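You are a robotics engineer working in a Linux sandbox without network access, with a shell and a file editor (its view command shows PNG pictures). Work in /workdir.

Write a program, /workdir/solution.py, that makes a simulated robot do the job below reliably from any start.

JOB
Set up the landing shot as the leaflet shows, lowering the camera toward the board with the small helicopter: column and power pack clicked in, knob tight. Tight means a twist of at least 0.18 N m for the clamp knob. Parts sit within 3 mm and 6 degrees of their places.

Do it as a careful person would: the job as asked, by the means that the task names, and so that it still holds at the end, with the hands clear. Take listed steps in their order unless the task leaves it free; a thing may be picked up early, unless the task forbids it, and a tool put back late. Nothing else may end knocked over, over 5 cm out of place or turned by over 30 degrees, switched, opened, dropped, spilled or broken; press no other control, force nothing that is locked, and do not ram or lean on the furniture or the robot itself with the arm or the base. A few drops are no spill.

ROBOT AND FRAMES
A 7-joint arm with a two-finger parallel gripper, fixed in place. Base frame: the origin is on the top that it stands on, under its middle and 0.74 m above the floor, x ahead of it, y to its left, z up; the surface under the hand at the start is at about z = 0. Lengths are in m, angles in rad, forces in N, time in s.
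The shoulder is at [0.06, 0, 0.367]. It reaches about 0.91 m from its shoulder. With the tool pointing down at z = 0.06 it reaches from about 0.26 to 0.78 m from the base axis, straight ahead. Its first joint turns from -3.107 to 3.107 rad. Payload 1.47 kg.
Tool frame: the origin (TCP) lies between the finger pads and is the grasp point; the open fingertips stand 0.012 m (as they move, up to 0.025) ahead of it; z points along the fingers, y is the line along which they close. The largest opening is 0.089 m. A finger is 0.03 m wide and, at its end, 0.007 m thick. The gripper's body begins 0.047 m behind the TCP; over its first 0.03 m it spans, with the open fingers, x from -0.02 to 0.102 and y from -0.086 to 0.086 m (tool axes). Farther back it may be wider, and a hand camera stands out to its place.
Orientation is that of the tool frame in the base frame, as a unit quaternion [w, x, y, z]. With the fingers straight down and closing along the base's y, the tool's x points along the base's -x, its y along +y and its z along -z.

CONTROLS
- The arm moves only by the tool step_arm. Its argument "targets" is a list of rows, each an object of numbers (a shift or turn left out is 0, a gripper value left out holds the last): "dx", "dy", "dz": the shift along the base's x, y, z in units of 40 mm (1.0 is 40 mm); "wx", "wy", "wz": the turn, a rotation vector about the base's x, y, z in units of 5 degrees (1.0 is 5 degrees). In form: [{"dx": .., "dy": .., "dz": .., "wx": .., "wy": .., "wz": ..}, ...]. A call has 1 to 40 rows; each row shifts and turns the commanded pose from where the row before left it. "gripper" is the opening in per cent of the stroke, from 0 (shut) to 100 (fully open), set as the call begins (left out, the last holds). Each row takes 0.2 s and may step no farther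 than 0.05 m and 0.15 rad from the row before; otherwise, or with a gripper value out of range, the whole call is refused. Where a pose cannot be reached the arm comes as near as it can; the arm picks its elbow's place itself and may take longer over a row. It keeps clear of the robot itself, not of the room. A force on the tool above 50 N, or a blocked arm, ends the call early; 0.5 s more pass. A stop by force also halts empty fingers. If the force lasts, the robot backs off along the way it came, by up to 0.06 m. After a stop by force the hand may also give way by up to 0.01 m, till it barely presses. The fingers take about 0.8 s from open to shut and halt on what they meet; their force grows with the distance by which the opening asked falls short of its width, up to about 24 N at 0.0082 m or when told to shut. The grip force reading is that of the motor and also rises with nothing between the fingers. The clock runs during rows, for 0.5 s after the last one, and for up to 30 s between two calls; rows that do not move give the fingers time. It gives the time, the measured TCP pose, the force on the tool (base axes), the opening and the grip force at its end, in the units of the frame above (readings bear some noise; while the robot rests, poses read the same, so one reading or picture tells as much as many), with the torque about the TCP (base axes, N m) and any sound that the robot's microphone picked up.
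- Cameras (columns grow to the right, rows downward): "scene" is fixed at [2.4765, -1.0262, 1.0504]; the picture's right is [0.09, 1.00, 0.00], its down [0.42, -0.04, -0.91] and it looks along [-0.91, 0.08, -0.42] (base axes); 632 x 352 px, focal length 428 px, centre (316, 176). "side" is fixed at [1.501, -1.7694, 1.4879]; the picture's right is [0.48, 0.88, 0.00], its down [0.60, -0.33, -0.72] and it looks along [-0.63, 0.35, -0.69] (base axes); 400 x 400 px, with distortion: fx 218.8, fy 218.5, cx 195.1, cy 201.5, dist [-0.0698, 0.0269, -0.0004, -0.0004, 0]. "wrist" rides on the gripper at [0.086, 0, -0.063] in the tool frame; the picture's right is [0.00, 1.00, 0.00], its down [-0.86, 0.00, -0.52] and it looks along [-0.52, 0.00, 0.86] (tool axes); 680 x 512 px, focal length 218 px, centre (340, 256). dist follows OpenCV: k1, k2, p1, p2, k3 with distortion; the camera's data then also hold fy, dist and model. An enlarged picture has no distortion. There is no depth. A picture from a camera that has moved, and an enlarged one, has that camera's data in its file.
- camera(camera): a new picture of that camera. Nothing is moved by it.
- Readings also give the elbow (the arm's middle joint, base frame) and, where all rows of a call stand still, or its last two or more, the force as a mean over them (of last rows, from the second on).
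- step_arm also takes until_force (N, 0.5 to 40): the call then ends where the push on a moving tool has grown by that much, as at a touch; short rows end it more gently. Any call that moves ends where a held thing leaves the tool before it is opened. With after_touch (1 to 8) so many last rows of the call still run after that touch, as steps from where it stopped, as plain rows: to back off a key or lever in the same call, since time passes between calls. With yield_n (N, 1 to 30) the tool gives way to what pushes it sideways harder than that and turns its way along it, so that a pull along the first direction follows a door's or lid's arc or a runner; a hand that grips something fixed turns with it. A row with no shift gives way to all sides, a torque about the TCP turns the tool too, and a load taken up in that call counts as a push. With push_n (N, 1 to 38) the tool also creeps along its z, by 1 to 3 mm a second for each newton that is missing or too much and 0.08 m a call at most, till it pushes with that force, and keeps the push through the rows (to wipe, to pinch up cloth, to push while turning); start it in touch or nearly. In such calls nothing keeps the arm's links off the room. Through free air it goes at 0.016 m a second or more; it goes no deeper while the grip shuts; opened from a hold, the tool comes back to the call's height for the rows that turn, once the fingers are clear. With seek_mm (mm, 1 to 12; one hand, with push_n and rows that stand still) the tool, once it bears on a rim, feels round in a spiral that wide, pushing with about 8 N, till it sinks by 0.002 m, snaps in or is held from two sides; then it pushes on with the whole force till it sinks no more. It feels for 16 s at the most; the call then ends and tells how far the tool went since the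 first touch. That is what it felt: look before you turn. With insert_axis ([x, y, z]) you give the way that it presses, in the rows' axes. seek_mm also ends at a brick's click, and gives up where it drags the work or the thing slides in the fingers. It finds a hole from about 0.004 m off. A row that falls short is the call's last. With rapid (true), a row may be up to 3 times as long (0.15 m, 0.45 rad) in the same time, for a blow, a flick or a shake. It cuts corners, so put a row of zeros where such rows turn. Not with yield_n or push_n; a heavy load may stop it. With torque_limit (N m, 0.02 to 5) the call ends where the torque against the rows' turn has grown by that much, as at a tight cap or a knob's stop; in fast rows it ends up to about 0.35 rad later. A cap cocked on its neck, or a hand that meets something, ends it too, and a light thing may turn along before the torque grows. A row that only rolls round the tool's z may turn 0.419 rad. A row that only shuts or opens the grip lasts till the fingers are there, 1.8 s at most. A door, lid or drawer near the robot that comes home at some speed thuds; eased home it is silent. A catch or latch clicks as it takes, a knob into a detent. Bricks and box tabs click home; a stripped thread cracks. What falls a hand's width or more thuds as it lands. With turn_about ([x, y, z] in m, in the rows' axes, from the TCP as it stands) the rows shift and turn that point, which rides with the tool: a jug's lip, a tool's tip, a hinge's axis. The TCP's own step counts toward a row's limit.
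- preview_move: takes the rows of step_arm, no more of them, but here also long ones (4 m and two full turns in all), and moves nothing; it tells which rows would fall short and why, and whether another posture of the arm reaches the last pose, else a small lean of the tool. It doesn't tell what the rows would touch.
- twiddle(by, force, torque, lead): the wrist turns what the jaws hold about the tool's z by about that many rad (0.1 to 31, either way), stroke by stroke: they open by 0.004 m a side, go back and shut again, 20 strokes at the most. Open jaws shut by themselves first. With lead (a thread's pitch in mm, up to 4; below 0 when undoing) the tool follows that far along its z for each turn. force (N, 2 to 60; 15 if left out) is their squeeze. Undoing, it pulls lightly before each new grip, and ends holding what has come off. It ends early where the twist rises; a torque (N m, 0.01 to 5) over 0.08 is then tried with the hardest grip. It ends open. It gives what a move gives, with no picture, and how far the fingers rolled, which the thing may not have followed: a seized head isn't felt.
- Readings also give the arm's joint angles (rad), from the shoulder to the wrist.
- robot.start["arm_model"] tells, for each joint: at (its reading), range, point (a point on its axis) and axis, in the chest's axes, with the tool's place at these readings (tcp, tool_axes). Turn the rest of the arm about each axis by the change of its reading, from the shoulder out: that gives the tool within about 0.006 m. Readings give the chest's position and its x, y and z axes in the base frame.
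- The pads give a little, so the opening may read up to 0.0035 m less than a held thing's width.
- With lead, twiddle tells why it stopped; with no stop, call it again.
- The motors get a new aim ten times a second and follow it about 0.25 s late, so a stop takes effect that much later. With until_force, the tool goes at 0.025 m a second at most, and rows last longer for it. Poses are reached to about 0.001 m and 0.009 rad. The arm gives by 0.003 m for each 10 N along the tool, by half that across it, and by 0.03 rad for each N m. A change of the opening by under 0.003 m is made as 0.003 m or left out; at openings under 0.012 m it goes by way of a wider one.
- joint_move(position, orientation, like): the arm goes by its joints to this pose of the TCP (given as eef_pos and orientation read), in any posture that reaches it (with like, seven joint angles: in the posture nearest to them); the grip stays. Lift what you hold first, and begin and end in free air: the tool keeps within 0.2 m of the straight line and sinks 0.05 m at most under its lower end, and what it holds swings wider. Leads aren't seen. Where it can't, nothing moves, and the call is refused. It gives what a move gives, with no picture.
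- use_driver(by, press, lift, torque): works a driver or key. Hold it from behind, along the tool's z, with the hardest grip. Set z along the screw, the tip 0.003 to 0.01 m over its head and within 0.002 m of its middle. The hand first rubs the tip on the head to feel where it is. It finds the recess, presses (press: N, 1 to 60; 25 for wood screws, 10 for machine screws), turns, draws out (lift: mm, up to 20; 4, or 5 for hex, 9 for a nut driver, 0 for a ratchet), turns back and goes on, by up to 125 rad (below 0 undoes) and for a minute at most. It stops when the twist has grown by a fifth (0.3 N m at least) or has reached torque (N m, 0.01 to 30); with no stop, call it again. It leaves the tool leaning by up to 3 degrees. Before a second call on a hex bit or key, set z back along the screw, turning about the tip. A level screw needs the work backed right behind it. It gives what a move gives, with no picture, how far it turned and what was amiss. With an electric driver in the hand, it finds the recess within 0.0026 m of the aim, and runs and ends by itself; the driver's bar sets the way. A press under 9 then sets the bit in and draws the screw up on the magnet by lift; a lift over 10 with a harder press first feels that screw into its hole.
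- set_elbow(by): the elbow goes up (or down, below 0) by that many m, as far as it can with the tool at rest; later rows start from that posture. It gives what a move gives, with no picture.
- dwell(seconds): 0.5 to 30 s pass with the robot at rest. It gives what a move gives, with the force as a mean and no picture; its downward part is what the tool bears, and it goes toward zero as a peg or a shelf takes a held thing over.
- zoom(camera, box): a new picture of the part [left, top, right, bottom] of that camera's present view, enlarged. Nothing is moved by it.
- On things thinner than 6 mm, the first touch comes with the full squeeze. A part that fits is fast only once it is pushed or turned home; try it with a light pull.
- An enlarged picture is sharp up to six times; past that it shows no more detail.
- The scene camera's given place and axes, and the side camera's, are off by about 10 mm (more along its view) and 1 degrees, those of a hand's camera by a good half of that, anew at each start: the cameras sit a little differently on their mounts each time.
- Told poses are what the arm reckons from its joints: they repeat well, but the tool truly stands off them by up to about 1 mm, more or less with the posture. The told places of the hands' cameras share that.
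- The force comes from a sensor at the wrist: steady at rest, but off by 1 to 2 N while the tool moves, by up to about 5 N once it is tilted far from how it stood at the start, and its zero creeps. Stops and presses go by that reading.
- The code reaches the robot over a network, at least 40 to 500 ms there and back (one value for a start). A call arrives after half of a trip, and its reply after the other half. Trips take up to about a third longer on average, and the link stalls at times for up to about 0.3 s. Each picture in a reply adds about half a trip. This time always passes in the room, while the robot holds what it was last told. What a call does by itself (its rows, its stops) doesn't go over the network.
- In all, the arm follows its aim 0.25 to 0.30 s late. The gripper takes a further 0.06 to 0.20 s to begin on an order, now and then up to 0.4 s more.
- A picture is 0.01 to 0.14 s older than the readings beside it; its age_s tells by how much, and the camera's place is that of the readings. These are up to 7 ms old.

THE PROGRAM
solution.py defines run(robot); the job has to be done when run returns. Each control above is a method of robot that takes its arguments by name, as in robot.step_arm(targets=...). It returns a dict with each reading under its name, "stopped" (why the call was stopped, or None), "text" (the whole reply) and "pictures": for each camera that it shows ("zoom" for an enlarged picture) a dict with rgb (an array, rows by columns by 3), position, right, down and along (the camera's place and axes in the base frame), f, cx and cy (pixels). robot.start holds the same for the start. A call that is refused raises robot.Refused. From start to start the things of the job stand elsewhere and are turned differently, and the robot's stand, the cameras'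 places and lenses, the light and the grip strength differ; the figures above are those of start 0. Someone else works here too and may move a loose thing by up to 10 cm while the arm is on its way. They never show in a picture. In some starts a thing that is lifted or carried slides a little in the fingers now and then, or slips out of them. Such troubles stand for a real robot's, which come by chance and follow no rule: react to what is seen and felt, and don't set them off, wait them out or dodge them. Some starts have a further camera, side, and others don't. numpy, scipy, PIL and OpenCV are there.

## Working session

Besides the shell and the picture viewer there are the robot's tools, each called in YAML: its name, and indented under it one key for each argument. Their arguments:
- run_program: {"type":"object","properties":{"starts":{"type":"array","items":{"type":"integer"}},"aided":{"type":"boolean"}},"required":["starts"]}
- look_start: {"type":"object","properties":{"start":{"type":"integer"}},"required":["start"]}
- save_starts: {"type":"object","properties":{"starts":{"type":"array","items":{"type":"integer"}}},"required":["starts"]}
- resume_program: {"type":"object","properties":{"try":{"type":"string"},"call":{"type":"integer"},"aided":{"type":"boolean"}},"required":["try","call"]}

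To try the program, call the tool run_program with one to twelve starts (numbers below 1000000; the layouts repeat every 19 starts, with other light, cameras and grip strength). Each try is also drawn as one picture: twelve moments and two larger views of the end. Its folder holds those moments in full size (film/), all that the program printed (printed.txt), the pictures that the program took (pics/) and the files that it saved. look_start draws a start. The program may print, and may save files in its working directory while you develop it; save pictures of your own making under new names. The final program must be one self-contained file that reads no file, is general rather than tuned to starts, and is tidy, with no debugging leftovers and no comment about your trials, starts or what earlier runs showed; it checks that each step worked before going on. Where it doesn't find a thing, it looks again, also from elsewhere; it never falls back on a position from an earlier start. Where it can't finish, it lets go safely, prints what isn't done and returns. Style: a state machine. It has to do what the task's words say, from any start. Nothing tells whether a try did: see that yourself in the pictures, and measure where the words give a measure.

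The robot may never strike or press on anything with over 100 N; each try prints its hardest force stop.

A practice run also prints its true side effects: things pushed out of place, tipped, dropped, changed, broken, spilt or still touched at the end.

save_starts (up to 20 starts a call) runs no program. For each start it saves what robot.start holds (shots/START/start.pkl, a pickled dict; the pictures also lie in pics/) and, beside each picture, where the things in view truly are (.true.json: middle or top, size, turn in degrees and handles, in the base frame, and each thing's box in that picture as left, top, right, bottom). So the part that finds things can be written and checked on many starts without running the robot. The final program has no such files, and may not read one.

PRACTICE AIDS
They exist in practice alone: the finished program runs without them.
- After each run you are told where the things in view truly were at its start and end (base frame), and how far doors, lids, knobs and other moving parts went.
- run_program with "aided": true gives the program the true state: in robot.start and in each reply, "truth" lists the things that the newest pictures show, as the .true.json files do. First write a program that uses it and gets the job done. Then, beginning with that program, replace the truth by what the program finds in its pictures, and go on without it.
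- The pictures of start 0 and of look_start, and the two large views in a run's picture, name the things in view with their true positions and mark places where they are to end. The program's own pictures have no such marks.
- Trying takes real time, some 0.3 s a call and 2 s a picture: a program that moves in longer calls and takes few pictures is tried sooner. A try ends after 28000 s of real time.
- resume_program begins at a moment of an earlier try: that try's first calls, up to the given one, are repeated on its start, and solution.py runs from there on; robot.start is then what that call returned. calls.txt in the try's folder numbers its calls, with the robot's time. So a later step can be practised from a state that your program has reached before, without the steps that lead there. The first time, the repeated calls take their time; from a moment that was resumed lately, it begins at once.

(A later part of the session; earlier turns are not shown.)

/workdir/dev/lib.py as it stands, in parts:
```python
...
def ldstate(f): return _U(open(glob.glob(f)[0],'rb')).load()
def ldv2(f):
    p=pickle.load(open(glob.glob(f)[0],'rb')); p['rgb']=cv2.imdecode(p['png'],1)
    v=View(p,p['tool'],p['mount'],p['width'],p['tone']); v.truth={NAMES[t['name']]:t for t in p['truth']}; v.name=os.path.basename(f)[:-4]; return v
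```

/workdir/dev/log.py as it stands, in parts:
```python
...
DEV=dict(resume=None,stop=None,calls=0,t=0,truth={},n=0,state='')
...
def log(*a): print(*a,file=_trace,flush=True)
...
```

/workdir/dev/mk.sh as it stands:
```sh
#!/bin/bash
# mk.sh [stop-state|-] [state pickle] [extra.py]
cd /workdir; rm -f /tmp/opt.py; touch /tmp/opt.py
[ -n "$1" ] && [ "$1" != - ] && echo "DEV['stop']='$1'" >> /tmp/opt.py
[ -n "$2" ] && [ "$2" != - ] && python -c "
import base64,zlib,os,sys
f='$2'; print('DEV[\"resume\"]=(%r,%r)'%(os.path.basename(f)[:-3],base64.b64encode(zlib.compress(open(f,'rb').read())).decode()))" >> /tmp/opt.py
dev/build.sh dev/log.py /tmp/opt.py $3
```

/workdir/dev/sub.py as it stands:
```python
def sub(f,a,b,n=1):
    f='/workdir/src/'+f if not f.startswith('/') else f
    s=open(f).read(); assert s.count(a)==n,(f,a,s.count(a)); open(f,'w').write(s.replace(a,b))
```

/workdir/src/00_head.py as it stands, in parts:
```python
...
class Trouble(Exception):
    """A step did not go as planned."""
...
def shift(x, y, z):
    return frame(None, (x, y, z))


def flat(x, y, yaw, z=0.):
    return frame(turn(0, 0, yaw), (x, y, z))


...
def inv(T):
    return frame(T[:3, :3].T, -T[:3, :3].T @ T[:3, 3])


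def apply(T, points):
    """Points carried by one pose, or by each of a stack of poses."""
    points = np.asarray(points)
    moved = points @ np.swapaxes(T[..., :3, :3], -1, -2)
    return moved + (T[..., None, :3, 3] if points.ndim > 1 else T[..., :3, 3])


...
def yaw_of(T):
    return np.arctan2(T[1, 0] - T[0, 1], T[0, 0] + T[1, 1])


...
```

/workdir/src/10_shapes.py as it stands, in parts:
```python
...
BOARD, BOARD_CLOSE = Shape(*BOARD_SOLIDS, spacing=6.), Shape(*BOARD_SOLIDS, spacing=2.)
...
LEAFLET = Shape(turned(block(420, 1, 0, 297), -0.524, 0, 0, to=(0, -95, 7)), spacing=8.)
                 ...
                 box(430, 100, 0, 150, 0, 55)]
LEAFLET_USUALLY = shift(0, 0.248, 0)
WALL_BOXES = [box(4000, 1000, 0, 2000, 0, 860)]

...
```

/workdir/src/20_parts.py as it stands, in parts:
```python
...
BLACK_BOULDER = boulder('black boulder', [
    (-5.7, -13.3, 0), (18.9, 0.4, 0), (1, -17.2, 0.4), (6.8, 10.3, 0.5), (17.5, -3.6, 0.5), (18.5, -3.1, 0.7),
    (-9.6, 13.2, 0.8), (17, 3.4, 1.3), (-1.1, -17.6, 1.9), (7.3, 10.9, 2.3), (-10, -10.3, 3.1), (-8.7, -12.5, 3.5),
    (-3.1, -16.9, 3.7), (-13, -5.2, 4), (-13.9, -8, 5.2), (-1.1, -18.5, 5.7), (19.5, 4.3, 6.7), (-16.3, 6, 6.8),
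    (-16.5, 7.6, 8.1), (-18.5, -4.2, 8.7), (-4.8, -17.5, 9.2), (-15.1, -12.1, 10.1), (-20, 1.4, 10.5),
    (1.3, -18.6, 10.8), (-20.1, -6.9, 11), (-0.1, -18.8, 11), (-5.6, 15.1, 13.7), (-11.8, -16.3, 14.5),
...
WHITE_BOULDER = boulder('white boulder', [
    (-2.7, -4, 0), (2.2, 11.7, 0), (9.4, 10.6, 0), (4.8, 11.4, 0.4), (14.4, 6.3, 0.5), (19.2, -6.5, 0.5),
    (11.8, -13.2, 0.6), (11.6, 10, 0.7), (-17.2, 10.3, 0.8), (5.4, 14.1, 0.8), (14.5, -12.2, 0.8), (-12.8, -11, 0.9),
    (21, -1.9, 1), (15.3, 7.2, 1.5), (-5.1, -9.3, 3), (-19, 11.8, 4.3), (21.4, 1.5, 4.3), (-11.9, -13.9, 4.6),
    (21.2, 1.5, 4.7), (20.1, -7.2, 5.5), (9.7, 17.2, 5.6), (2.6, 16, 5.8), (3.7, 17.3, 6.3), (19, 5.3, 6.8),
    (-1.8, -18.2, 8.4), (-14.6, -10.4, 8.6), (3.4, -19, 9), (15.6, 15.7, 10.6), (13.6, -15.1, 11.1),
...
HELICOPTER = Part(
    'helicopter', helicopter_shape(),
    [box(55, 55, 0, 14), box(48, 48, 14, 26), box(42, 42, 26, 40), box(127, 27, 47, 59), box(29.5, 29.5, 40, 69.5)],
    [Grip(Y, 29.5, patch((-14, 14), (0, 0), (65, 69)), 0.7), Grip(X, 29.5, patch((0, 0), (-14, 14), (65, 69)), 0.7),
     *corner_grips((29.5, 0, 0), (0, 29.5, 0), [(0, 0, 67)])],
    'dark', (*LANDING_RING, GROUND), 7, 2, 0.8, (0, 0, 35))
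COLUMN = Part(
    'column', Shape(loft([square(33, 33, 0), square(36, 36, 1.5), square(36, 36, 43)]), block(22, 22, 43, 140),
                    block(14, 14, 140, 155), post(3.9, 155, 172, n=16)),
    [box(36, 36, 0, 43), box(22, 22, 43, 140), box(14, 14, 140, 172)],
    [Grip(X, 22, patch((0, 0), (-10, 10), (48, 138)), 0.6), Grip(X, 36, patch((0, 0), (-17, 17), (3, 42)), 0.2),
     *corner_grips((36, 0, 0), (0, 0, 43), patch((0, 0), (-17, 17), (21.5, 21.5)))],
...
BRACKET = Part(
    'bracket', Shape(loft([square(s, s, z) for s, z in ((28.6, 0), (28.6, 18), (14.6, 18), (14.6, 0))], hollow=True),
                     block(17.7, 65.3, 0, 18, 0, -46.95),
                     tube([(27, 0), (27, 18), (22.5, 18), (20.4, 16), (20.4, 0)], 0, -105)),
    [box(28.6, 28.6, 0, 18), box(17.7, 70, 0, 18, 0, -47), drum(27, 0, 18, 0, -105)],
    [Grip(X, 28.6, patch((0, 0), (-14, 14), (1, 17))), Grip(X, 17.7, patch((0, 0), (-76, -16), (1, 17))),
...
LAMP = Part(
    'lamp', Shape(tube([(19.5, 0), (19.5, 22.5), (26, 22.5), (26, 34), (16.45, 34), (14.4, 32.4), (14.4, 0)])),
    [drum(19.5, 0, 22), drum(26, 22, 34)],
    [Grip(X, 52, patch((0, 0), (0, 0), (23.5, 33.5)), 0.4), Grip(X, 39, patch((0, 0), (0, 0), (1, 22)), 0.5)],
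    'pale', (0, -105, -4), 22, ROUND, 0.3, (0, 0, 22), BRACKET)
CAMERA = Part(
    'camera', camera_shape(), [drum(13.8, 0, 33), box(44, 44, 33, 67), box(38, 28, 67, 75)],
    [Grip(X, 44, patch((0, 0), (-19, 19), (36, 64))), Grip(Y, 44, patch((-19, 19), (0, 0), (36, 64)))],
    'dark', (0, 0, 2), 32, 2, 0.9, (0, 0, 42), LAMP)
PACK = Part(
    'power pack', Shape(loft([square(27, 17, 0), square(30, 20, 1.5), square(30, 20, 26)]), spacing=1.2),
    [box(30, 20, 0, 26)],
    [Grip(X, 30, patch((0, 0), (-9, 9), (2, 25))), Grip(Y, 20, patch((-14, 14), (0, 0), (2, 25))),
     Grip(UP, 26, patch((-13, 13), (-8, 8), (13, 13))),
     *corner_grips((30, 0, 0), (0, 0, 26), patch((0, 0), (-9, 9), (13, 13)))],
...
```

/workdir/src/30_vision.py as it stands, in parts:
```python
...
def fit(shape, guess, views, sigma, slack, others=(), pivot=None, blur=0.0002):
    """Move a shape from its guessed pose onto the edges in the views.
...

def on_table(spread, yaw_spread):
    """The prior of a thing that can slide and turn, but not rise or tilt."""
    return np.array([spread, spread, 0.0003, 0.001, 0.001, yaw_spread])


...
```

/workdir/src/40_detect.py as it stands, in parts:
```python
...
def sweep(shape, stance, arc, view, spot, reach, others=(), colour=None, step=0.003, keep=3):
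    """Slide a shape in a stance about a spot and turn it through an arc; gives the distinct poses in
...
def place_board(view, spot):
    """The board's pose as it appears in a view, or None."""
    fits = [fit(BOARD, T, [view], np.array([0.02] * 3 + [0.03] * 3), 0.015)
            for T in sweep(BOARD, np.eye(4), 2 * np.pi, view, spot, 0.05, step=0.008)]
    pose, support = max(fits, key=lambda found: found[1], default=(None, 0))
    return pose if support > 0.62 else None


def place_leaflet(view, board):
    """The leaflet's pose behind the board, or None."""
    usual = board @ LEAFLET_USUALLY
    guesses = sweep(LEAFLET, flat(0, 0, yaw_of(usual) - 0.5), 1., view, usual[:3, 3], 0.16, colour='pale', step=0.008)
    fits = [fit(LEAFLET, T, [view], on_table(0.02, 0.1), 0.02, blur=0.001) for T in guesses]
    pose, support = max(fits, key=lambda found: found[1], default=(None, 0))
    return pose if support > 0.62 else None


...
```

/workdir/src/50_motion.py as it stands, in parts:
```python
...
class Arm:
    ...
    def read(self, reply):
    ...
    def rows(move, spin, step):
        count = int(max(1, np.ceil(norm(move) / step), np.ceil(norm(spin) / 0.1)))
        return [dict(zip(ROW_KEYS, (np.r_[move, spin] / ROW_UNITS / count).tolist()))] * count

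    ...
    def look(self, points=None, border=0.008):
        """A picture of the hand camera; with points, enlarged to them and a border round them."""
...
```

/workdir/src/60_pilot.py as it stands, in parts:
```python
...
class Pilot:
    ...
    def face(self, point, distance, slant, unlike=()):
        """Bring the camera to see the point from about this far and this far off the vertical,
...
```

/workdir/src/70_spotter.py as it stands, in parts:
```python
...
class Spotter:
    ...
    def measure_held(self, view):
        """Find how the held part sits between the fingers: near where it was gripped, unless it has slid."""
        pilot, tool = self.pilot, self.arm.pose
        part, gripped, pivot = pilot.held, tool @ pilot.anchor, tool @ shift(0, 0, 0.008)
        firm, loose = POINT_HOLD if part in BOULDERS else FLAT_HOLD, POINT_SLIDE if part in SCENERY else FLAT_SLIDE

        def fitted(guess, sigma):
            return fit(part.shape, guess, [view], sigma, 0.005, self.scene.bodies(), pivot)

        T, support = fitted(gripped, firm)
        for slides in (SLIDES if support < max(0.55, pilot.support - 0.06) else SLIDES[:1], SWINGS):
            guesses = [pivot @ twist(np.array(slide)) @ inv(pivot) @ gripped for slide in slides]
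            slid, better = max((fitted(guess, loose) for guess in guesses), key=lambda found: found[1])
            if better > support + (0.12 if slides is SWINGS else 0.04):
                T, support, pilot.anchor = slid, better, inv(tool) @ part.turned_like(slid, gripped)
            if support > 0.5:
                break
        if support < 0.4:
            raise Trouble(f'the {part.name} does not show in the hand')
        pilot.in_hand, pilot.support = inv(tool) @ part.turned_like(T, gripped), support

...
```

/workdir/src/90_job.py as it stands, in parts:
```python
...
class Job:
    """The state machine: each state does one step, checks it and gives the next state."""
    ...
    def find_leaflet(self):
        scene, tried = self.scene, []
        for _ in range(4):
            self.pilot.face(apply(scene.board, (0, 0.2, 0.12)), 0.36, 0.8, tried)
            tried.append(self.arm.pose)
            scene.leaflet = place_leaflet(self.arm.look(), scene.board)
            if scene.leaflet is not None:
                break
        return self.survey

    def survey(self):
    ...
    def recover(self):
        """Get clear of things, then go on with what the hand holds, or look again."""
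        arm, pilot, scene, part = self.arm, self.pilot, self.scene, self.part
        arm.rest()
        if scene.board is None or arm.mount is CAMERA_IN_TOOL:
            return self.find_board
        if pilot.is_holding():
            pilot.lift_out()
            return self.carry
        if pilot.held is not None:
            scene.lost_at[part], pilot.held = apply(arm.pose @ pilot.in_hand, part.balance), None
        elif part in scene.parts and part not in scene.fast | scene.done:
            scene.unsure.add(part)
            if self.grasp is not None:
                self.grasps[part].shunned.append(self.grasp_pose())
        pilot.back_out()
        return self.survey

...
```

run_program:
  starts: [140,141,142,143,144,146]
  aided: true

```text
start 140: the program ran to its end; ended at 695 s after 301 calls; force stops 0; side effects: none; picture: runs/040_start140/film.png
truly, at the start (base frame, m): black boulder middle [0.254, 0.114, 0.015], turned 44.0 degrees; small helicopter middle [0.135, 0.408, 0.035], turned 104.0 degrees; camera bracket middle [0.7, 0.375, 0.009], turned -103.0 degrees; ring lamp middle [0.641, 0.173, 0.017], turned -87.0 degrees; descent camera middle [0.772, 0.276, 0.038], turned 111.0 degrees; column middle [0.328, 0.422, 0.015], turned 9.0 degrees; clamp knob middle [0.553, 0.147, 0.009], turned 93.0 degrees; power pack middle [0.785, 0.043, 0.01], turned -94.0 degrees
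truly, at the end (base frame, m): black boulder middle [0.382, 0.249, 0.033], turned 0.0 degrees; white boulder middle [0.558, 0.305, 0.033], turned -1.0 degrees; small helicopter middle [0.471, 0.265, 0.053], turned -180.0 degrees; camera bracket middle [0.7, 0.375, 0.009], turned -103.0 degrees; ring lamp middle [0.641, 0.173, 0.017], turned -87.0 degrees; descent camera middle [0.772, 0.276, 0.038], turned 111.0 degrees; column middle [0.328, 0.422, 0.015], turned 9.0 degrees; clamp knob middle [0.553, 0.147, 0.009], turned 93.0 degrees; power pack middle [0.785, 0.043, 0.01], turned -94.0 degrees; camera rig leaflet middle [0.47, 0.564, 0.133], turned 0.0 degrees
mode 0
choose: no way to grasp the helicopter
choose: no way to grasp the column
choose: no way to grasp the column
choose: no way to grasp the column
choose: no way to grasp the column
choose: no way to grasp the column
choose: no way to grasp the column
choose: no way to grasp the column
choose: no way to grasp the column
choose: no way to grasp the column
choose: no way to grasp the column
choose: no way to grasp the column
choose: no way to grasp the column
Not done: column, bracket, knob, lamp, camera, power pack
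end t 693.8 calls 297 cpu 145 troubles 13

start 141: the program ran to its end; ended at 209 s after 138 calls; force stops 0; side effects: none; picture: runs/040_start141/film.png
truly, at the start (base frame, m): black boulder middle [0.272, 0.155, 0.015], turned -3.0 degrees; white boulder middle [0.263, 0.004, 0.015], turned 47.0 degrees; small helicopter middle [0.335, 0.331, 0.035], turned -64.0 degrees; camera bracket middle [0.829, 0.256, 0.009], turned 74.0 degrees; ring lamp middle [0.731, 0.091, 0.017], turned 44.0 degrees; descent camera middle [0.846, 0.08, 0.038], turned 76.0 degrees; column middle [0.414, 0.075, 0.015], turned -178.0 degrees; clamp knob middle [0.632, 0.038, 0.009], turned -179.0 degrees; power pack middle [0.72, 0.213, 0.01], turned 89.0 degrees; camera rig leaflet middle [0.52, 0.513, 0.133], turned 0.0 degrees
truly, at the end (base frame, m): black boulder middle [0.434, 0.2, 0.033], turned 0.0 degrees; white boulder middle [0.608, 0.256, 0.033], turned 1.0 degrees; small helicopter middle [0.521, 0.215, 0.053], turned 180.0 degrees; camera bracket middle [0.829, 0.256, 0.009], turned 74.0 degrees; ring lamp middle [0.731, 0.091, 0.017], turned 44.0 degrees; descent camera middle [0.846, 0.08, 0.038], turned 76.0 degrees; column middle [0.416, 0.074, 0.015], turned -178.0 degrees; clamp knob middle [0.632, 0.038, 0.009], turned -179.0 degrees; power pack middle [0.72, 0.213, 0.01], turned 89.0 degrees
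mode 1
BUG
carry: injected
BUG
carry: injected
Not done: column, bracket, knob, lamp, camera, power pack
end t 208.9 calls 136 cpu 44 troubles 2

start 142: the program ran to its end; ended at 1033 s after 598 calls; force stops 0; side effects: none; picture: runs/040_start142/film.png
truly, at the start (base frame, m): black boulder middle [0.59, 0.281, 0.015], turned -108.0 degrees; white boulder middle [0.47, 0.399, 0.015], turned -62.0 degrees; small helicopter middle [0.731, 0.237, 0.035], turned 136.0 degrees; camera bracket middle [0.464, -0.29, 0.009], turned 62.0 degrees; ring lamp middle [0.31, -0.133, 0.017], turned -25.0 degrees; descent camera middle [0.309, 0.094, 0.038], turned 105.0 degrees; column middle [0.413, 0.359, 0.015], turned 141.0 degrees; clamp knob middle [0.217, -0.063, 0.009], turned 110.0 degrees; power pack middle [0.261, 0.038, 0.01], turned 66.0 degrees; camera rig leaflet middle [0.678, -0.093, 0.133], turned -131.0 degrees
truly, at the end (base frame, m): black boulder middle [0.543, 0.189, 0.033], turned -135.0 degrees; small helicopter middle [0.492, 0.117, 0.053], turned 45.0 degrees; camera bracket middle [0.464, -0.29, 0.009], turned 62.0 degrees; ring lamp middle [0.31, -0.133, 0.017], turned -25.0 degrees; descent camera middle [0.309, 0.094, 0.038], turned 105.0 degrees; column middle [0.566, 0.042, 0.105], turned 135.0 degrees
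mode 2
seat: the white boulder does not go down
recover: the arm was stopped: stopped in row 3: the held thing left the tool; the commanded pose is now the measured one
pick: the arm was stopped: stopped in row 3: the held thing left the tool; the commanded pose is now the measured one
press: the top of the column is out of reach
The column does not show.
The column does not show.
The column does not show.
Not done: column, bracket, knob, lamp, camera, power pack
end t 1032.2 calls 597 cpu 315 troubles 4

start 143: the program ran to its end; ended at 183 s after 92 calls; force stops 0; side effects: none; picture: runs/040_start143/film.png
truly, at the start (base frame, m): black boulder middle [0.239, 0.193, 0.015], turned 4.0 degrees; white boulder middle [0.272, -0.018, 0.015], turned 76.0 degrees; small helicopter middle [0.163, 0.318, 0.035], turned -178.0 degrees; camera bracket middle [0.713, 0.017, 0.009], turned -14.0 degrees; ring lamp middle [0.786, 0.343, 0.017], turned -138.0 degrees; descent camera middle [0.894, -0.014, 0.038], turned -120.0 degrees; column middle [0.308, 0.245, 0.015], turned -94.0 degrees; clamp knob middle [0.768, 0.155, 0.009], turned -5.0 degrees; power pack middle [0.493, -0.044, 0.01], turned -18.0 degrees
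truly, at the end (base frame, m): white boulder middle [0.272, -0.018, 0.015], turned 76.0 degrees; small helicopter middle [0.163, 0.318, 0.035], turned -178.0 degrees; camera bracket middle [0.713, 0.017, 0.009], turned -14.0 degrees; ring lamp middle [0.786, 0.343, 0.017], turned -138.0 degrees; descent camera middle [0.894, -0.014, 0.038], turned -120.0 degrees; column middle [0.308, 0.245, 0.015], turned -94.0 degrees; power pack middle [0.493, -0.044, 0.01], turned -18.0 degrees
mode 3
BUG
carry: injected
BUG
carry: injected
Not done: white boulder, helicopter, column, bracket, knob, lamp, camera, power pack
end t 183.1 calls 92 cpu 39 troubles 2

start 144: the program ran to its end; ended at 739 s after 460 calls; force stops 0; side effects: none; picture: runs/040_start144/film.png
truly, at the start (base frame, m): black boulder middle [0.616, -0.357, 0.015], turned 174.0 degrees; white boulder middle [0.733, -0.293, 0.015], turned 169.0 degrees; small helicopter middle [0.55, -0.454, 0.035], turned 67.0 degrees; camera bracket middle [0.236, -0.164, 0.009], turned -127.0 degrees; ring lamp middle [0.407, 0.01, 0.017], turned 83.0 degrees; descent camera middle [0.306, -0.081, 0.038], turned -45.0 degrees; column middle [0.621, -0.207, 0.015], turned 101.0 degrees; clamp knob middle [0.196, -0.232, 0.009], turned -145.0 degrees; power pack middle [0.461, -0.124, 0.01], turned 112.0 degrees; camera rig leaflet middle [0.259, -0.49, 0.133], turned 135.0 degrees
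truly, at the end (base frame, m): black boulder middle [0.543, -0.331, 0.033], turned 135.0 degrees; white boulder middle [0.381, -0.245, 0.033], turned 136.0 degrees; small helicopter middle [0.471, -0.279, 0.053], turned -45.0 degrees; camera bracket middle [0.236, -0.164, 0.009], turned -127.0 degrees; ring lamp middle [0.407, 0.01, 0.017], turned 83.0 degrees; descent camera middle [0.306, -0.081, 0.038], turned -45.0 degrees; column middle [0.396, -0.353, 0.105], turned 45.0 degrees; clamp knob middle [0.196, -0.232, 0.009], turned -145.0 degrees; power pack middle [0.461, -0.124, 0.01], turned 112.0 degrees; camera rig leaflet middle [0.259, -0.49, 0.133], turned 135.0 degrees
mode 0
find_leaflet: it found no way there; nothing moved
carry: the arm was stopped: the held thing left the tool; the commanded pose is now the measured one
press: the top of the column is out of reach
Not done: column, bracket, knob, lamp, camera, power pack
end t 738.8 calls 455 cpu 183 troubles 3

start 146: the program ran to its end; ended at 822 s after 480 calls; force stops 0; side effects: none; picture: runs/040_start146/film.png
truly, at the start (base frame, m): black boulder middle [0.161, 0.252, 0.015], turned 38.0 degrees; small helicopter middle [0.323, 0.1, 0.035], turned -91.0 degrees; camera bracket middle [0.786, 0.172, 0.009], turned 41.0 degrees; ring lamp middle [0.481, 0.07, 0.017], turned 107.0 degrees; descent camera middle [0.6, 0.209, 0.038], turned 49.0 degrees; column middle [0.107, 0.336, 0.015], turned -17.0 degrees; clamp knob middle [0.49, 0.004, 0.009], turned 95.0 degrees; power pack middle [0.621, 0.484, 0.01], turned -113.0 degrees; camera rig leaflet middle [0.289, 0.525, 0.133], turned -3.0 degrees
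truly, at the end (base frame, m): black boulder middle [0.283, 0.25, 0.033], turned 0.0 degrees; white boulder middle [0.458, 0.305, 0.033], turned 1.0 degrees; small helicopter middle [0.37, 0.265, 0.053], turned -180.0 degrees; camera bracket middle [0.786, 0.172, 0.009], turned 41.0 degrees; ring lamp middle [0.481, 0.07, 0.017], turned 107.0 degrees; descent camera middle [0.6, 0.209, 0.038], turned 49.0 degrees; column middle [0.37, 0.37, 0.105], turned -90.0 degrees; power pack middle [0.621, 0.484, 0.01], turned -113.0 degrees
mode 2
press: the top of the column is out of reach
The column does not show.
The column does not show.
The column does not show.
Not done: column, bracket, knob, lamp, camera, power pack
end t 821.3 calls 478 cpu 254 troubles 1
```

```bash
cd /workdir; for s in 146 142 144; do echo "#### $s"; grep -n -A400 "top of the column" runs/040_start$s/trace.txt | grep -E "==|locate|TROUBLE|placed" | cut -c1-150 | head -42; done; grep -n -B8 -A3 "found no way" runs/040_start144/trace.txt | cut -c1-330 | head -40
```

```text
#### 146
269:  TROUBLE the top of the column is out of reach
270-== recover_column t 394.1 call 220 cpu 118
273-== survey_column t 398.1 call 222 cpu 118
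274-== choose_column t 398.1 call 222 cpu 118
280-  locate v078_choose_column column 0.25 err [ 0.3  0.8 -0.2] 90.0
281-== survey_column t 408.7 call 230 cpu 122
283-  locate v080_survey_column column 0.17 err [ -4.1  50.3 -72.4] -83.7
286-  locate v083_survey_column column 0.14 err [-670.1 -107.9  -90.1] 76.7
288-  locate v085_survey_column column 0.15 err [-661.3 -181.9  -19. ] 98.0
292-  locate v088_survey_column column 0.09 err [117.5 175.1 -90.1] 172.1
293-  locate v089_survey_column column 0.31 err [-166.6   31.4  -19. ] 172.4
294-  locate v090_survey_column column 0.3 err [-15.    6.5  -1. ] 166.9
297-  locate v092_survey_column column 0.23 err [155.4 -65.7 -19. ] 87.5
298-  locate v093_survey_column column 0.35 err [19.8 -8.9 -1. ] 91.2
307-  locate v096_survey_column column 0.26 err [0.3 0.7 0.2] 90.0
309-  locate v098_survey_column column 0.11 err [ 710.8 -379.4  -19. ] 142.0
312-  locate v100_survey_column column 0.15 err [-647.6  117.2  -90.2] -179.9
313-  locate v101_survey_column column 0.26 err [-636.   -88.2  -90.1] 67.0
316-  locate v103_survey_column column 0.29 err [ 1.9  2.7 -0.7] 90.2
318-  locate v105_survey_column column 0.09 err [ 442.4 -512.6  -90.2] 86.6
322-  locate v109_survey_column column 0.26 err [-107.6   -3.3  -19.1] 90.0
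328-  locate v113_survey_column column 0.09 err [ -10.8 -530.4  -19. ] -179.6
330-  locate v115_survey_column column 0.15 err [-630.8  -70.1  -90.2] -175.0
331-== survey_column t 512.7 call 299 cpu 156
333-  locate v117_survey_column column 0.32 err [-21.3  -0.4  -1. ] 92.1
334-  locate v118_survey_column column 0.06 err [ 129.  -482.2  -90.2] 83.8
335-  locate v119_survey_column column 0.9 err [-0.5  0.9 -0.9] 180.0
342-  locate v122_survey_column column 0.28 err [ 0.3  0.7 -0.1] 179.8
345-  locate v125_survey_column column 0.07 err [-273.7   96.6  -19. ] 117.6
348-  locate v128_survey_column column 0.1 err [  71.1 -482.7  -90.2] 83.6
351-  locate v130_survey_column column 0.08 err [117.4 175.5 -90.2] 172.1
352-  locate v131_survey_column column 0.18 err [-196.3   79.4  -90. ] -94.7
355-  locate v133_survey_column column 0.25 err [158.8 -63.7 -19. ] 88.3
356-  locate v134_survey_column column 0.32 err [26.  -9.3 -1. ] 91.5
357-  locate v135_survey_column column 0.04 err [ 155.9 -523.3  -19. ] 127.5
358-  locate v136_survey_column column 0.04 err [ 351.8 -519.   -19. ] 180.0
359-  locate v137_survey_column column 0.04 err [ 170.4 -517.6  -19. ] 97.0
363-  locate v140_survey_column column 0.17 err [ 57.8 121.5 -90.3] -107.1
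365-  locate v142_survey_column column 0.14 err [-670.9 -144.6  -19. ] 178.6
366-  locate v143_survey_column column 0.31 err [-0.8  0.1 -0.9] -180.0
368-  locate v145_survey_column column 0.09 err [ 446.1 -513.3  -90.2] 86.5
371-  locate v148_survey_column column 0.35 err [18.1  1.2 -1. ] 89.8
#### 142
264:  TROUBLE the top of the column is out of reach
265-== recover_column t 416.4 call 222 cpu 116
267-== survey_column t 417.8 call 223 cpu 116
268-== choose_column t 417.8 call 223 cpu 116
275-  locate v086_choose_column column 0.34 err [-0.7  1.  -0.4] -89.9
276-== approach_column t 433.1 call 232 cpu 121
280-  locate v088_approach_column column 0.28 err [-0.7  0.7 -0.2] -89.8
281-== choose_column t 442.6 call 237 cpu 121
282-== survey_column t 442.6 call 237 cpu 121
284-  locate v090_survey_column column 0.2 err [ 3.4 -0.2 -1. ] -90.5
292-  locate v096_survey_column column 0.25 err [ -50.7 -199.4  -19. ] 85.3
293-  locate v097_survey_column column 0.16 err [   1.2 -238.7  -90.2] -143.9
294-  locate v098_survey_column column 0.29 err [18.5 40.7 -1. ] -77.6
295-  locate v099_survey_column column 0.13 err [ 50.9 102.4 -19. ] 105.7
299-  locate v101_survey_column column 0.36 err [-6.1 -7.7 -0.9] 67.2
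305-  locate v104_survey_column column 0.33 err [-0.4  1.9  0.5] -89.9
306-== choose_column t 490.9 call 269 cpu 137
307-== approach_column t 490.9 call 269 cpu 137
311-  locate v106_approach_column column 0.29 err [-0.4  0.7  0.6] 0.1
312-== choose_column t 500.1 call 274 cpu 138
313-== survey_column t 500.1 call 274 cpu 138
315-  locate v108_survey_column column 0.23 err [ 0.2  0.6 -1. ] -90.4
318-  locate v111_survey_column column 0.08 err [-206.7 -670.3  -18.9] -90.3
321-  locate v114_survey_column column 0.77 err [-1.1  0.2 -0.9] -90.4
327-  locate v117_survey_column column 0.31 err [-0.5  1.5  0.6] -90.1
333-  locate v119_survey_column column 0.27 err [ -47.8 -195.5  -19. ] 114.8
334-  locate v120_survey_column column 0.16 err [   1.1 -238.8  -90.1] -144.0
335-  locate v121_survey_column column 0.15 err [-595.3 -313.6  -19. ] 39.6
336-  locate v122_survey_column column 0.31 err [22.9 50.3 -1. ] -72.9
337-  locate v123_survey_column column 0.16 err [ 47.8  96.5 -19. ] 96.6
341-  locate v125_survey_column column 0.27 err [-53.2 -66.4 -19. ] 88.6
344-  locate v127_survey_column column 0.17 err [-482.7  376.8  -19. ] -72.8
347-  locate v130_survey_column column 0.16 err [ 0.2 -0.7 -1. ] -89.5
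349-  locate v132_survey_column column 0.16 err [ -78.2 -202.2  -19. ] -82.1
351-  locate v134_survey_column column 0.18 err [ -25.5 -110.7  -19. ] -130.1
352-  locate v135_survey_column column 0.2 err [  14.7 -159.5  -19. ] -40.4
354-  locate v137_survey_column column 0.17 err [ 94.7 -21.4 -90.1] 89.2
355-  locate v138_survey_column column 0.76 err [-2.1  0.8 -0.9] -90.0
361-  locate v141_survey_column column 0.31 err [-0.3  0.7  0. ] -0.1
365-  locate v143_survey_column column 0.28 err [127.8 114.8 -90.4] -91.6
369-  locate v145_survey_column column 0.13 err [-397.7  286.4  -90.1] 83.7
370-  locate v146_survey_column column 0.17 err [  0.7 745.9 -19.1] -122.3
#### 144
254:  TROUBLE the top of the column is out of reach
255-== recover_column t 334.4 call 199 cpu 69
257-== survey_column t 335.8 call 200 cpu 69
258-== choose_column t 335.8 call 200 cpu 69
264-  locate v080_choose_column column 0.54 err [-0.1  0.2 -0.2] -0.4
265-== approach_column t 351.0 call 208 cpu 73
269-  locate v082_approach_column column 0.31 err [-0.2  0.4 -0. ] -90.2
270-== choose_column t 360.5 call 213 cpu 74
271-== survey_column t 360.5 call 213 cpu 74
273-  locate v084_survey_column column 0.16 err [-183.5   -1.4  -90.3] -98.8
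274-  locate v085_survey_column column 0.2 err [-0.9 -1.5 -0.8] -0.2
277-  locate v088_survey_column column 0.09 err [  62.7 -520.   -90.2] -95.8
280-  locate v091_survey_column column 0.82 err [-0.7 -0.2 -0.9] -0.7
287-  locate v094_survey_column column 0.36 err [-0.3 -0.4 -0.5] -0.4
288-== choose_column t 393.8 call 236 cpu 86
289-== approach_column t 393.8 call 236 cpu 86
293-  locate v096_approach_column column 0.31 err [-0.6  0.2 -0.3] -0.2
294-== choose_column t 402.7 call 241 cpu 87
295-== survey_column t 402.7 call 241 cpu 87
297-  locate v098_survey_column column 0.16 err [-86.4  12.9 -72.1] 94.4
300-  locate v101_survey_column column 0.08 err [  61.  -513.9  -90.2] -95.6
303-  locate v104_survey_column column 0.81 err [-1.1 -0.2 -1. ] -0.5
310-  locate v107_survey_column column 0.38 err [-0.2 -0.2 -0.3] -0.4
311-== choose_column t 437.5 call 263 cpu 97
312-== approach_column t 437.5 call 263 cpu 97
316-  locate v109_approach_column column 0.31 err [-0.5 -0.3 -0.1] -90.3
317-== choose_column t 446.6 call 268 cpu 98
318-== survey_column t 446.6 call 268 cpu 98
320-  locate v111_survey_column column 0.2 err [-0.9 -1.8 -0.9] -0.2
323-  locate v114_survey_column column 0.09 err [  64.2 -521.1  -90.1] -96.0
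326-  locate v117_survey_column column 0.78 err [-1.8 -0.4 -1. ] -0.3
333-  locate v120_survey_column column 0.39 err [-0.1 -0.4 -0. ] 89.7
334-== choose_column t 478.9 call 290 cpu 108
335-== approach_column t 478.9 call 290 cpu 109
339-  locate v122_approach_column column 0.31 err [-1.  -0.5  0.2] -0.2
340-== choose_column t 488.8 call 295 cpu 109
341-== survey_column t 488.8 call 295 cpu 109
343-  locate v124_survey_column column 0.16 err [-185.1   -1.9  -90.2] -99.0
344-  locate v125_survey_column column 0.2 err [-1.9 -2.2 -0.8] -0.3
347-  locate v128_survey_column column 0.08 err [  46.8 -517.3  -19. ] 0.1
350-  locate v131_survey_column column 0.84 err [-1.2  0.2 -0.9] -0.6
357-  locate v134_survey_column column 0.37 err [ 0.5 -0.   0.2] -0.4
8-   #10 swing [ 526.6 -293.2  218.2] [-0.5, 0.59, -0.0, 1.51, -0.14, 1.31, 1.65] off 0.01
9-   #12 swing [ 463.2 -230.8  217.7] [-0.38, 0.08, -0.06, 2.34, -0.46, 0.64, 2.54] off 0.03
10-== find_leaflet_ t 29.8 call 13 cpu 13
11-   #14 swing [355.7 -64.2 449. ] [0.44, -0.52, 0.0, 2.36, -0.8, 1.72, 1.01] off 0.02
12-   #16 swing [274.8 -36.7 763.8] [0.08, 0.04, 0.53, 0.68, -1.1, 2.76, 0.58] off 0.14
13-   #17 swing [ 113.6 -138.5  580.2] [-1.64, -0.58, 0.19, 1.77, 0.08, 2.37, 1.01] off 0.01
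14-   #18 swing [  58.6 -249.2  511.6] [-2.1, -1.0, -0.03, 2.4, 0.56, 1.58, 1.08] off 0.07
15-   #20 swing [ 109.1 -192.5  508.4] [-2.53, -1.27, 0.08, 2.45, 0.74, 1.95, 2.5] off 0.04
16:   REFUSED it found no way there; nothing moved {'position': [0.25732322132703184, 0.05478038367688853, 0.635353841586098], 'orientation': [-0.21748276705561503, -0.45022355117633833, 0.7798100654015049, -0.3766912023109921], 'like': [-1.573878070170477, -1.574402138767271, 0.4183881707425281, 1.801995326239267, 0.27983520052
17-   #22 swing [ 207.6 -111.7  574.1] [-2.0, -1.41, 0.26, 2.13, 0.48, 1.93, 1.77] off 0.05
18:   REFUSED it found no way there; nothing moved {'position': [0.25732322132703184, 0.05478038367688853, 0.635353841586098], 'orientation': [-0.21748276705561503, -0.45022355117633833, 0.7798100654015049, -0.3766912023109921], 'like': [-1.573878070170477, -1.574402138767271, 0.4183881707425281, 1.801995326239267, 0.27983520052
19-   #23 swing [243.2 -39.8 607.3] [-1.76, -1.48, 0.35, 1.96, 0.37, 1.94, 1.38] off 0.05
20:   REFUSED it found no way there; nothing moved {'position': [0.25732322132703184, 0.05478038367688853, 0.635353841586098], 'orientation': [-0.21748276705561503, -0.45022355117633833, 0.7798100654015049, -0.3766912023109921], 'like': [-1.573878070170477, -1.574402138767271, 0.4183881707425281, 1.801995326239267, 0.27983520052
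21:   REFUSED it found no way there; nothing moved {'position': [0.2538307663686074, 0.005181597945571478, 0.6223015129368463], 'orientation': [-0.14846155093528315, -0.3296296696095989, 0.866277914740783, -0.3447695219118384], 'like': [-1.6930183113991675, -1.5368518714213621, 0.3760896493997121, 1.8826209104593588, 0.336730800
22:   REFUSED it found no way there; nothing moved {'position': [0.24934426469563115, -0.01783863291790716, 0.6150160597709668], 'orientation': [-0.11391643319638059, -0.26228597308540863, 0.9007059913928744, -0.32704408210428476], 'like': [-1.7525884320135128, -1.5180767377484077, 0.35494038872830413, 1.9229337025694044, 0.3651
23:  TROUBLE it found no way there; nothing moved
24-== recover_ t 50.1 call 23 cpu 15
25-   #24 step_arm 3 [0 0 0]  -> [243.4 -40.1 607.2] F [-0.1 -0.2  0.3] T [ 40. -20.   0.] w 88.8 
26-== survey_ t 52.1 call 24 cpu 15
```

```bash
cd /workdir; cat > dev/t18.py <<'E'
exec(open('/workdir/dev/lib.py').read())
import collections
C=collections.Counter(); rows=[]
for d in sorted(glob.glob('/workdir/runs/03[3-7]_start*')):
    n=len(glob.glob(d+'/v*_find_leaflet_*.pkl')); C[n]+=1
    fs=sorted(glob.glob(d+'/s*_survey_*.pk'))
    if not fs or not n: continue
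    sc=ldstate(fs[0])['scene']
    if sc['leaflet'] is None: print(d,'none'); continue
    r=inv(sc['board'])@sc['leaflet']
    v=ldv2(sorted(glob.glob(d+'/v*_find_leaflet_*.pkl'))[-1])
    s=fit(LEAFLET,sc['leaflet'],[v],on_table(0.02,0.1),0.02,blur=0.001)[1]
    rows.append((int(d.split('start')[1])%19,*(1000*r[:2,3]),np.degrees(yaw_of(r)),s,n))
print(C); rows=np.array(sorted(rows)); 
for k in range(19):
    r=rows[rows[:,0]==k]
    if len(r): print(k,r[0,1:4].round(0),r[:,4].round(2),r[:,5])
E
python dev/t18.py
```

```text
Counter({1: 40})
0 [ 53. 244.  -2.] [0.8  0.84] [1. 1.]
1 [-82. 248.  -6.] [0.7  0.85 0.7  0.78] [1. 1. 1. 1.]
2 [  9. 269.  -2.] [0.82 0.79 0.81] [1. 1. 1.]
3 [ 85. 247.   2.] [0.85 0.82] [1. 1.]
4 [ -0. 266.  -0.] [0.87 0.79] [1. 1.]
5 [ -0. 272.  -0.] [0.82 0.86 0.85 0.82] [1. 1. 1. 1.]
6 [  0. 267.   0.] [0.84 0.85] [1. 1.]
7 [  1. 265.   0.] [0.82 0.83] [1. 1.]
8 [  1. 266.   0.] [0.88 0.81] [1. 1.]
9 [ 17. 250.   4.] [0.82] [1.]
10 [-17. 263.   2.] [0.89] [1.]
11 [  4. 267.   0.] [0.88] [1.]
12 [ 14. 239.   2.] [0.8] [1.]
13 [-81. 229.  -3.] [0.78] [1.]
14 [ 71. 216.  -1.] [0.87 0.87 0.85 0.77] [1. 1. 1. 1.]
15 [-13. 271.   0.] [0.8  0.83] [1. 1.]
16 [-14. 262.  -2.] [0.85 0.83] [1. 1.]
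17 [  9. 276.  -1.] [0.85 0.85] [1. 1.]
18 [ 12. 273.   0.] [0.8  0.85] [1. 1.]
```

```bash
cd /workdir; cat > /tmp/e.py <<'E'
exec(open('dev/sub.py').read())
J='90_job.py'
sub(J,'''        scene, tried = self.scene, []
        for _ in range(4):
            self.pilot.face(apply(scene.board, (0, 0.2, 0.12)), 0.36, 0.8, tried)
            tried.append(self.arm.pose)
            scene.leaflet = place_leaflet(self.arm.look(), scene.board)
            if scene.leaflet is not None:
                break
        return self.survey
''','''        """Find where the leaflet stands, so as to keep clear of it."""
        scene, tried, fits = self.scene, [], []
        for needed in (0.62, 0.62, 0.55, 0.45):
            self.pilot.face(apply(scene.board, (0, 0.2, 0.12)), 0.36, 0.8, tried[-1:])
            tried.append(self.arm.pose)
            fits += fit_leaflet(self.arm.look(), scene.board)
            pose, support = best_fit(fits)
            if support > needed:
                scene.leaflet = pose
                return self.survey
        raise Trouble('the leaflet does not show')
''')
sub(J,'''            return self.find_board
        if pilot''','''            return self.find_board
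        if scene.leaflet is None:
            return self.find_leaflet
        if pilot''')
D='40_detect.py'
sub(D,'''    fits = [fit(BOARD, T, [view], np.array([0.02] * 3 + [0.03] * 3), 0.015)
            for T in sweep(BOARD, np.eye(4), 2 * np.pi, view, spot, 0.05, step=0.008)]
    pose, support = max(fits, key=lambda found: found[1], default=(None, 0))
''','''    pose, support = best_fit(fit(BOARD, T, [view], np.array([0.02] * 3 + [0.03] * 3), 0.015)
                             for T in sweep(BOARD, np.eye(4), 2 * np.pi, view, spot, 0.05, step=0.008))
''')
sub(D,'''def place_leaflet(view, board):
    """The leaflet's pose behind the board, or None."""
    usual = board @ LEAFLET_USUALLY
    guesses = sweep(LEAFLET, flat(0, 0, yaw_of(usual) - 0.5), 1., view, usual[:3, 3], 0.16, colour='pale', step=0.008)
    fits = [fit(LEAFLET, T, [view], on_table(0.02, 0.1), 0.02, blur=0.001) for T in guesses]
    pose, support = max(fits, key=lambda found: found[1], default=(None, 0))
    return pose if support > 0.62 else None
''','''def fit_leaflet(view, board):
    """Poses that the leaflet may have behind the board, each with the share of its edges found."""
    behind = apply(board, (0, 0.25, 0))
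    guesses = sweep(LEAFLET, flat(0, 0, yaw_of(board) - 0.5), 1., view, behind, 0.16, colour='pale', step=0.008)
    return [fit(LEAFLET, T, [view], on_table(0.02, 0.1), 0.02, blur=0.001) for T in guesses]
''')
sub('10_shapes.py','LEAFLET_USUALLY = shift(0, 0.248, 0)\n','')
sub('30_vision.py','''def on_table(spread''','''def best_fit(fits):
    return max(fits, key=lambda found: found[1], default=(None, 0.))


def on_table(spread''')
sub('70_spotter.py','max((fitted(guess, loose) for guess in guesses), key=lambda found: found[1])','best_fit(fitted(guess, loose) for guess in guesses)')
E
python /tmp/e.py
cat > dev/x_fault.py <<'E'


_run0=run
def run(robot):
    import os
    mode=int(1e4*abs(robot.start['eef_pos'][0]))%4
    if 'start' in os.getcwd(): mode=int(''.join(c for c in os.getcwd().split('start')[-1] if c.isdigit()) or 0)%4
    print('mode',mode)
    g=globals(); once=set()
    def first(key):
        if key in once: return False
        once.add(key); print('inject',key); return True
    if mode==0:
        fl=fit_leaflet; n=[0]
        def f2(*a):
            n[0]+=1; r=fl(*a); log('  leaflet',[round(x[1],2) for x in r])
            return r if n[0]>2 else []
        g['fit_leaflet']=f2
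    if mode in (0,1):
        op=Job.press
        def press(self):
            if self.part is (COLUMN,PACK)[mode] and first('press'): raise Trouble('injected')
            return op(self)
        Job.press=press
    if mode in (2,3):
        oh=Job.is_home
        def ih(self,part,share):
            st=DEV['state'].split('_')[0]
            if (st,part) in ([('check',BRACKET),('check',LAMP),('check',CAMERA)] if mode==2 else [('check',HELICOPTER),('inspect',BLACK_BOULDER),('inspect',CAMERA),('inspect',WHITE_BOULDER)]) and first((st,part.name)): return False
            return oh(self,part,share)
        Job.is_home=ih
    _run0(robot)
E
dev/mk.sh - - dev/x_fault.py
```

```text
2148 solution.py
```

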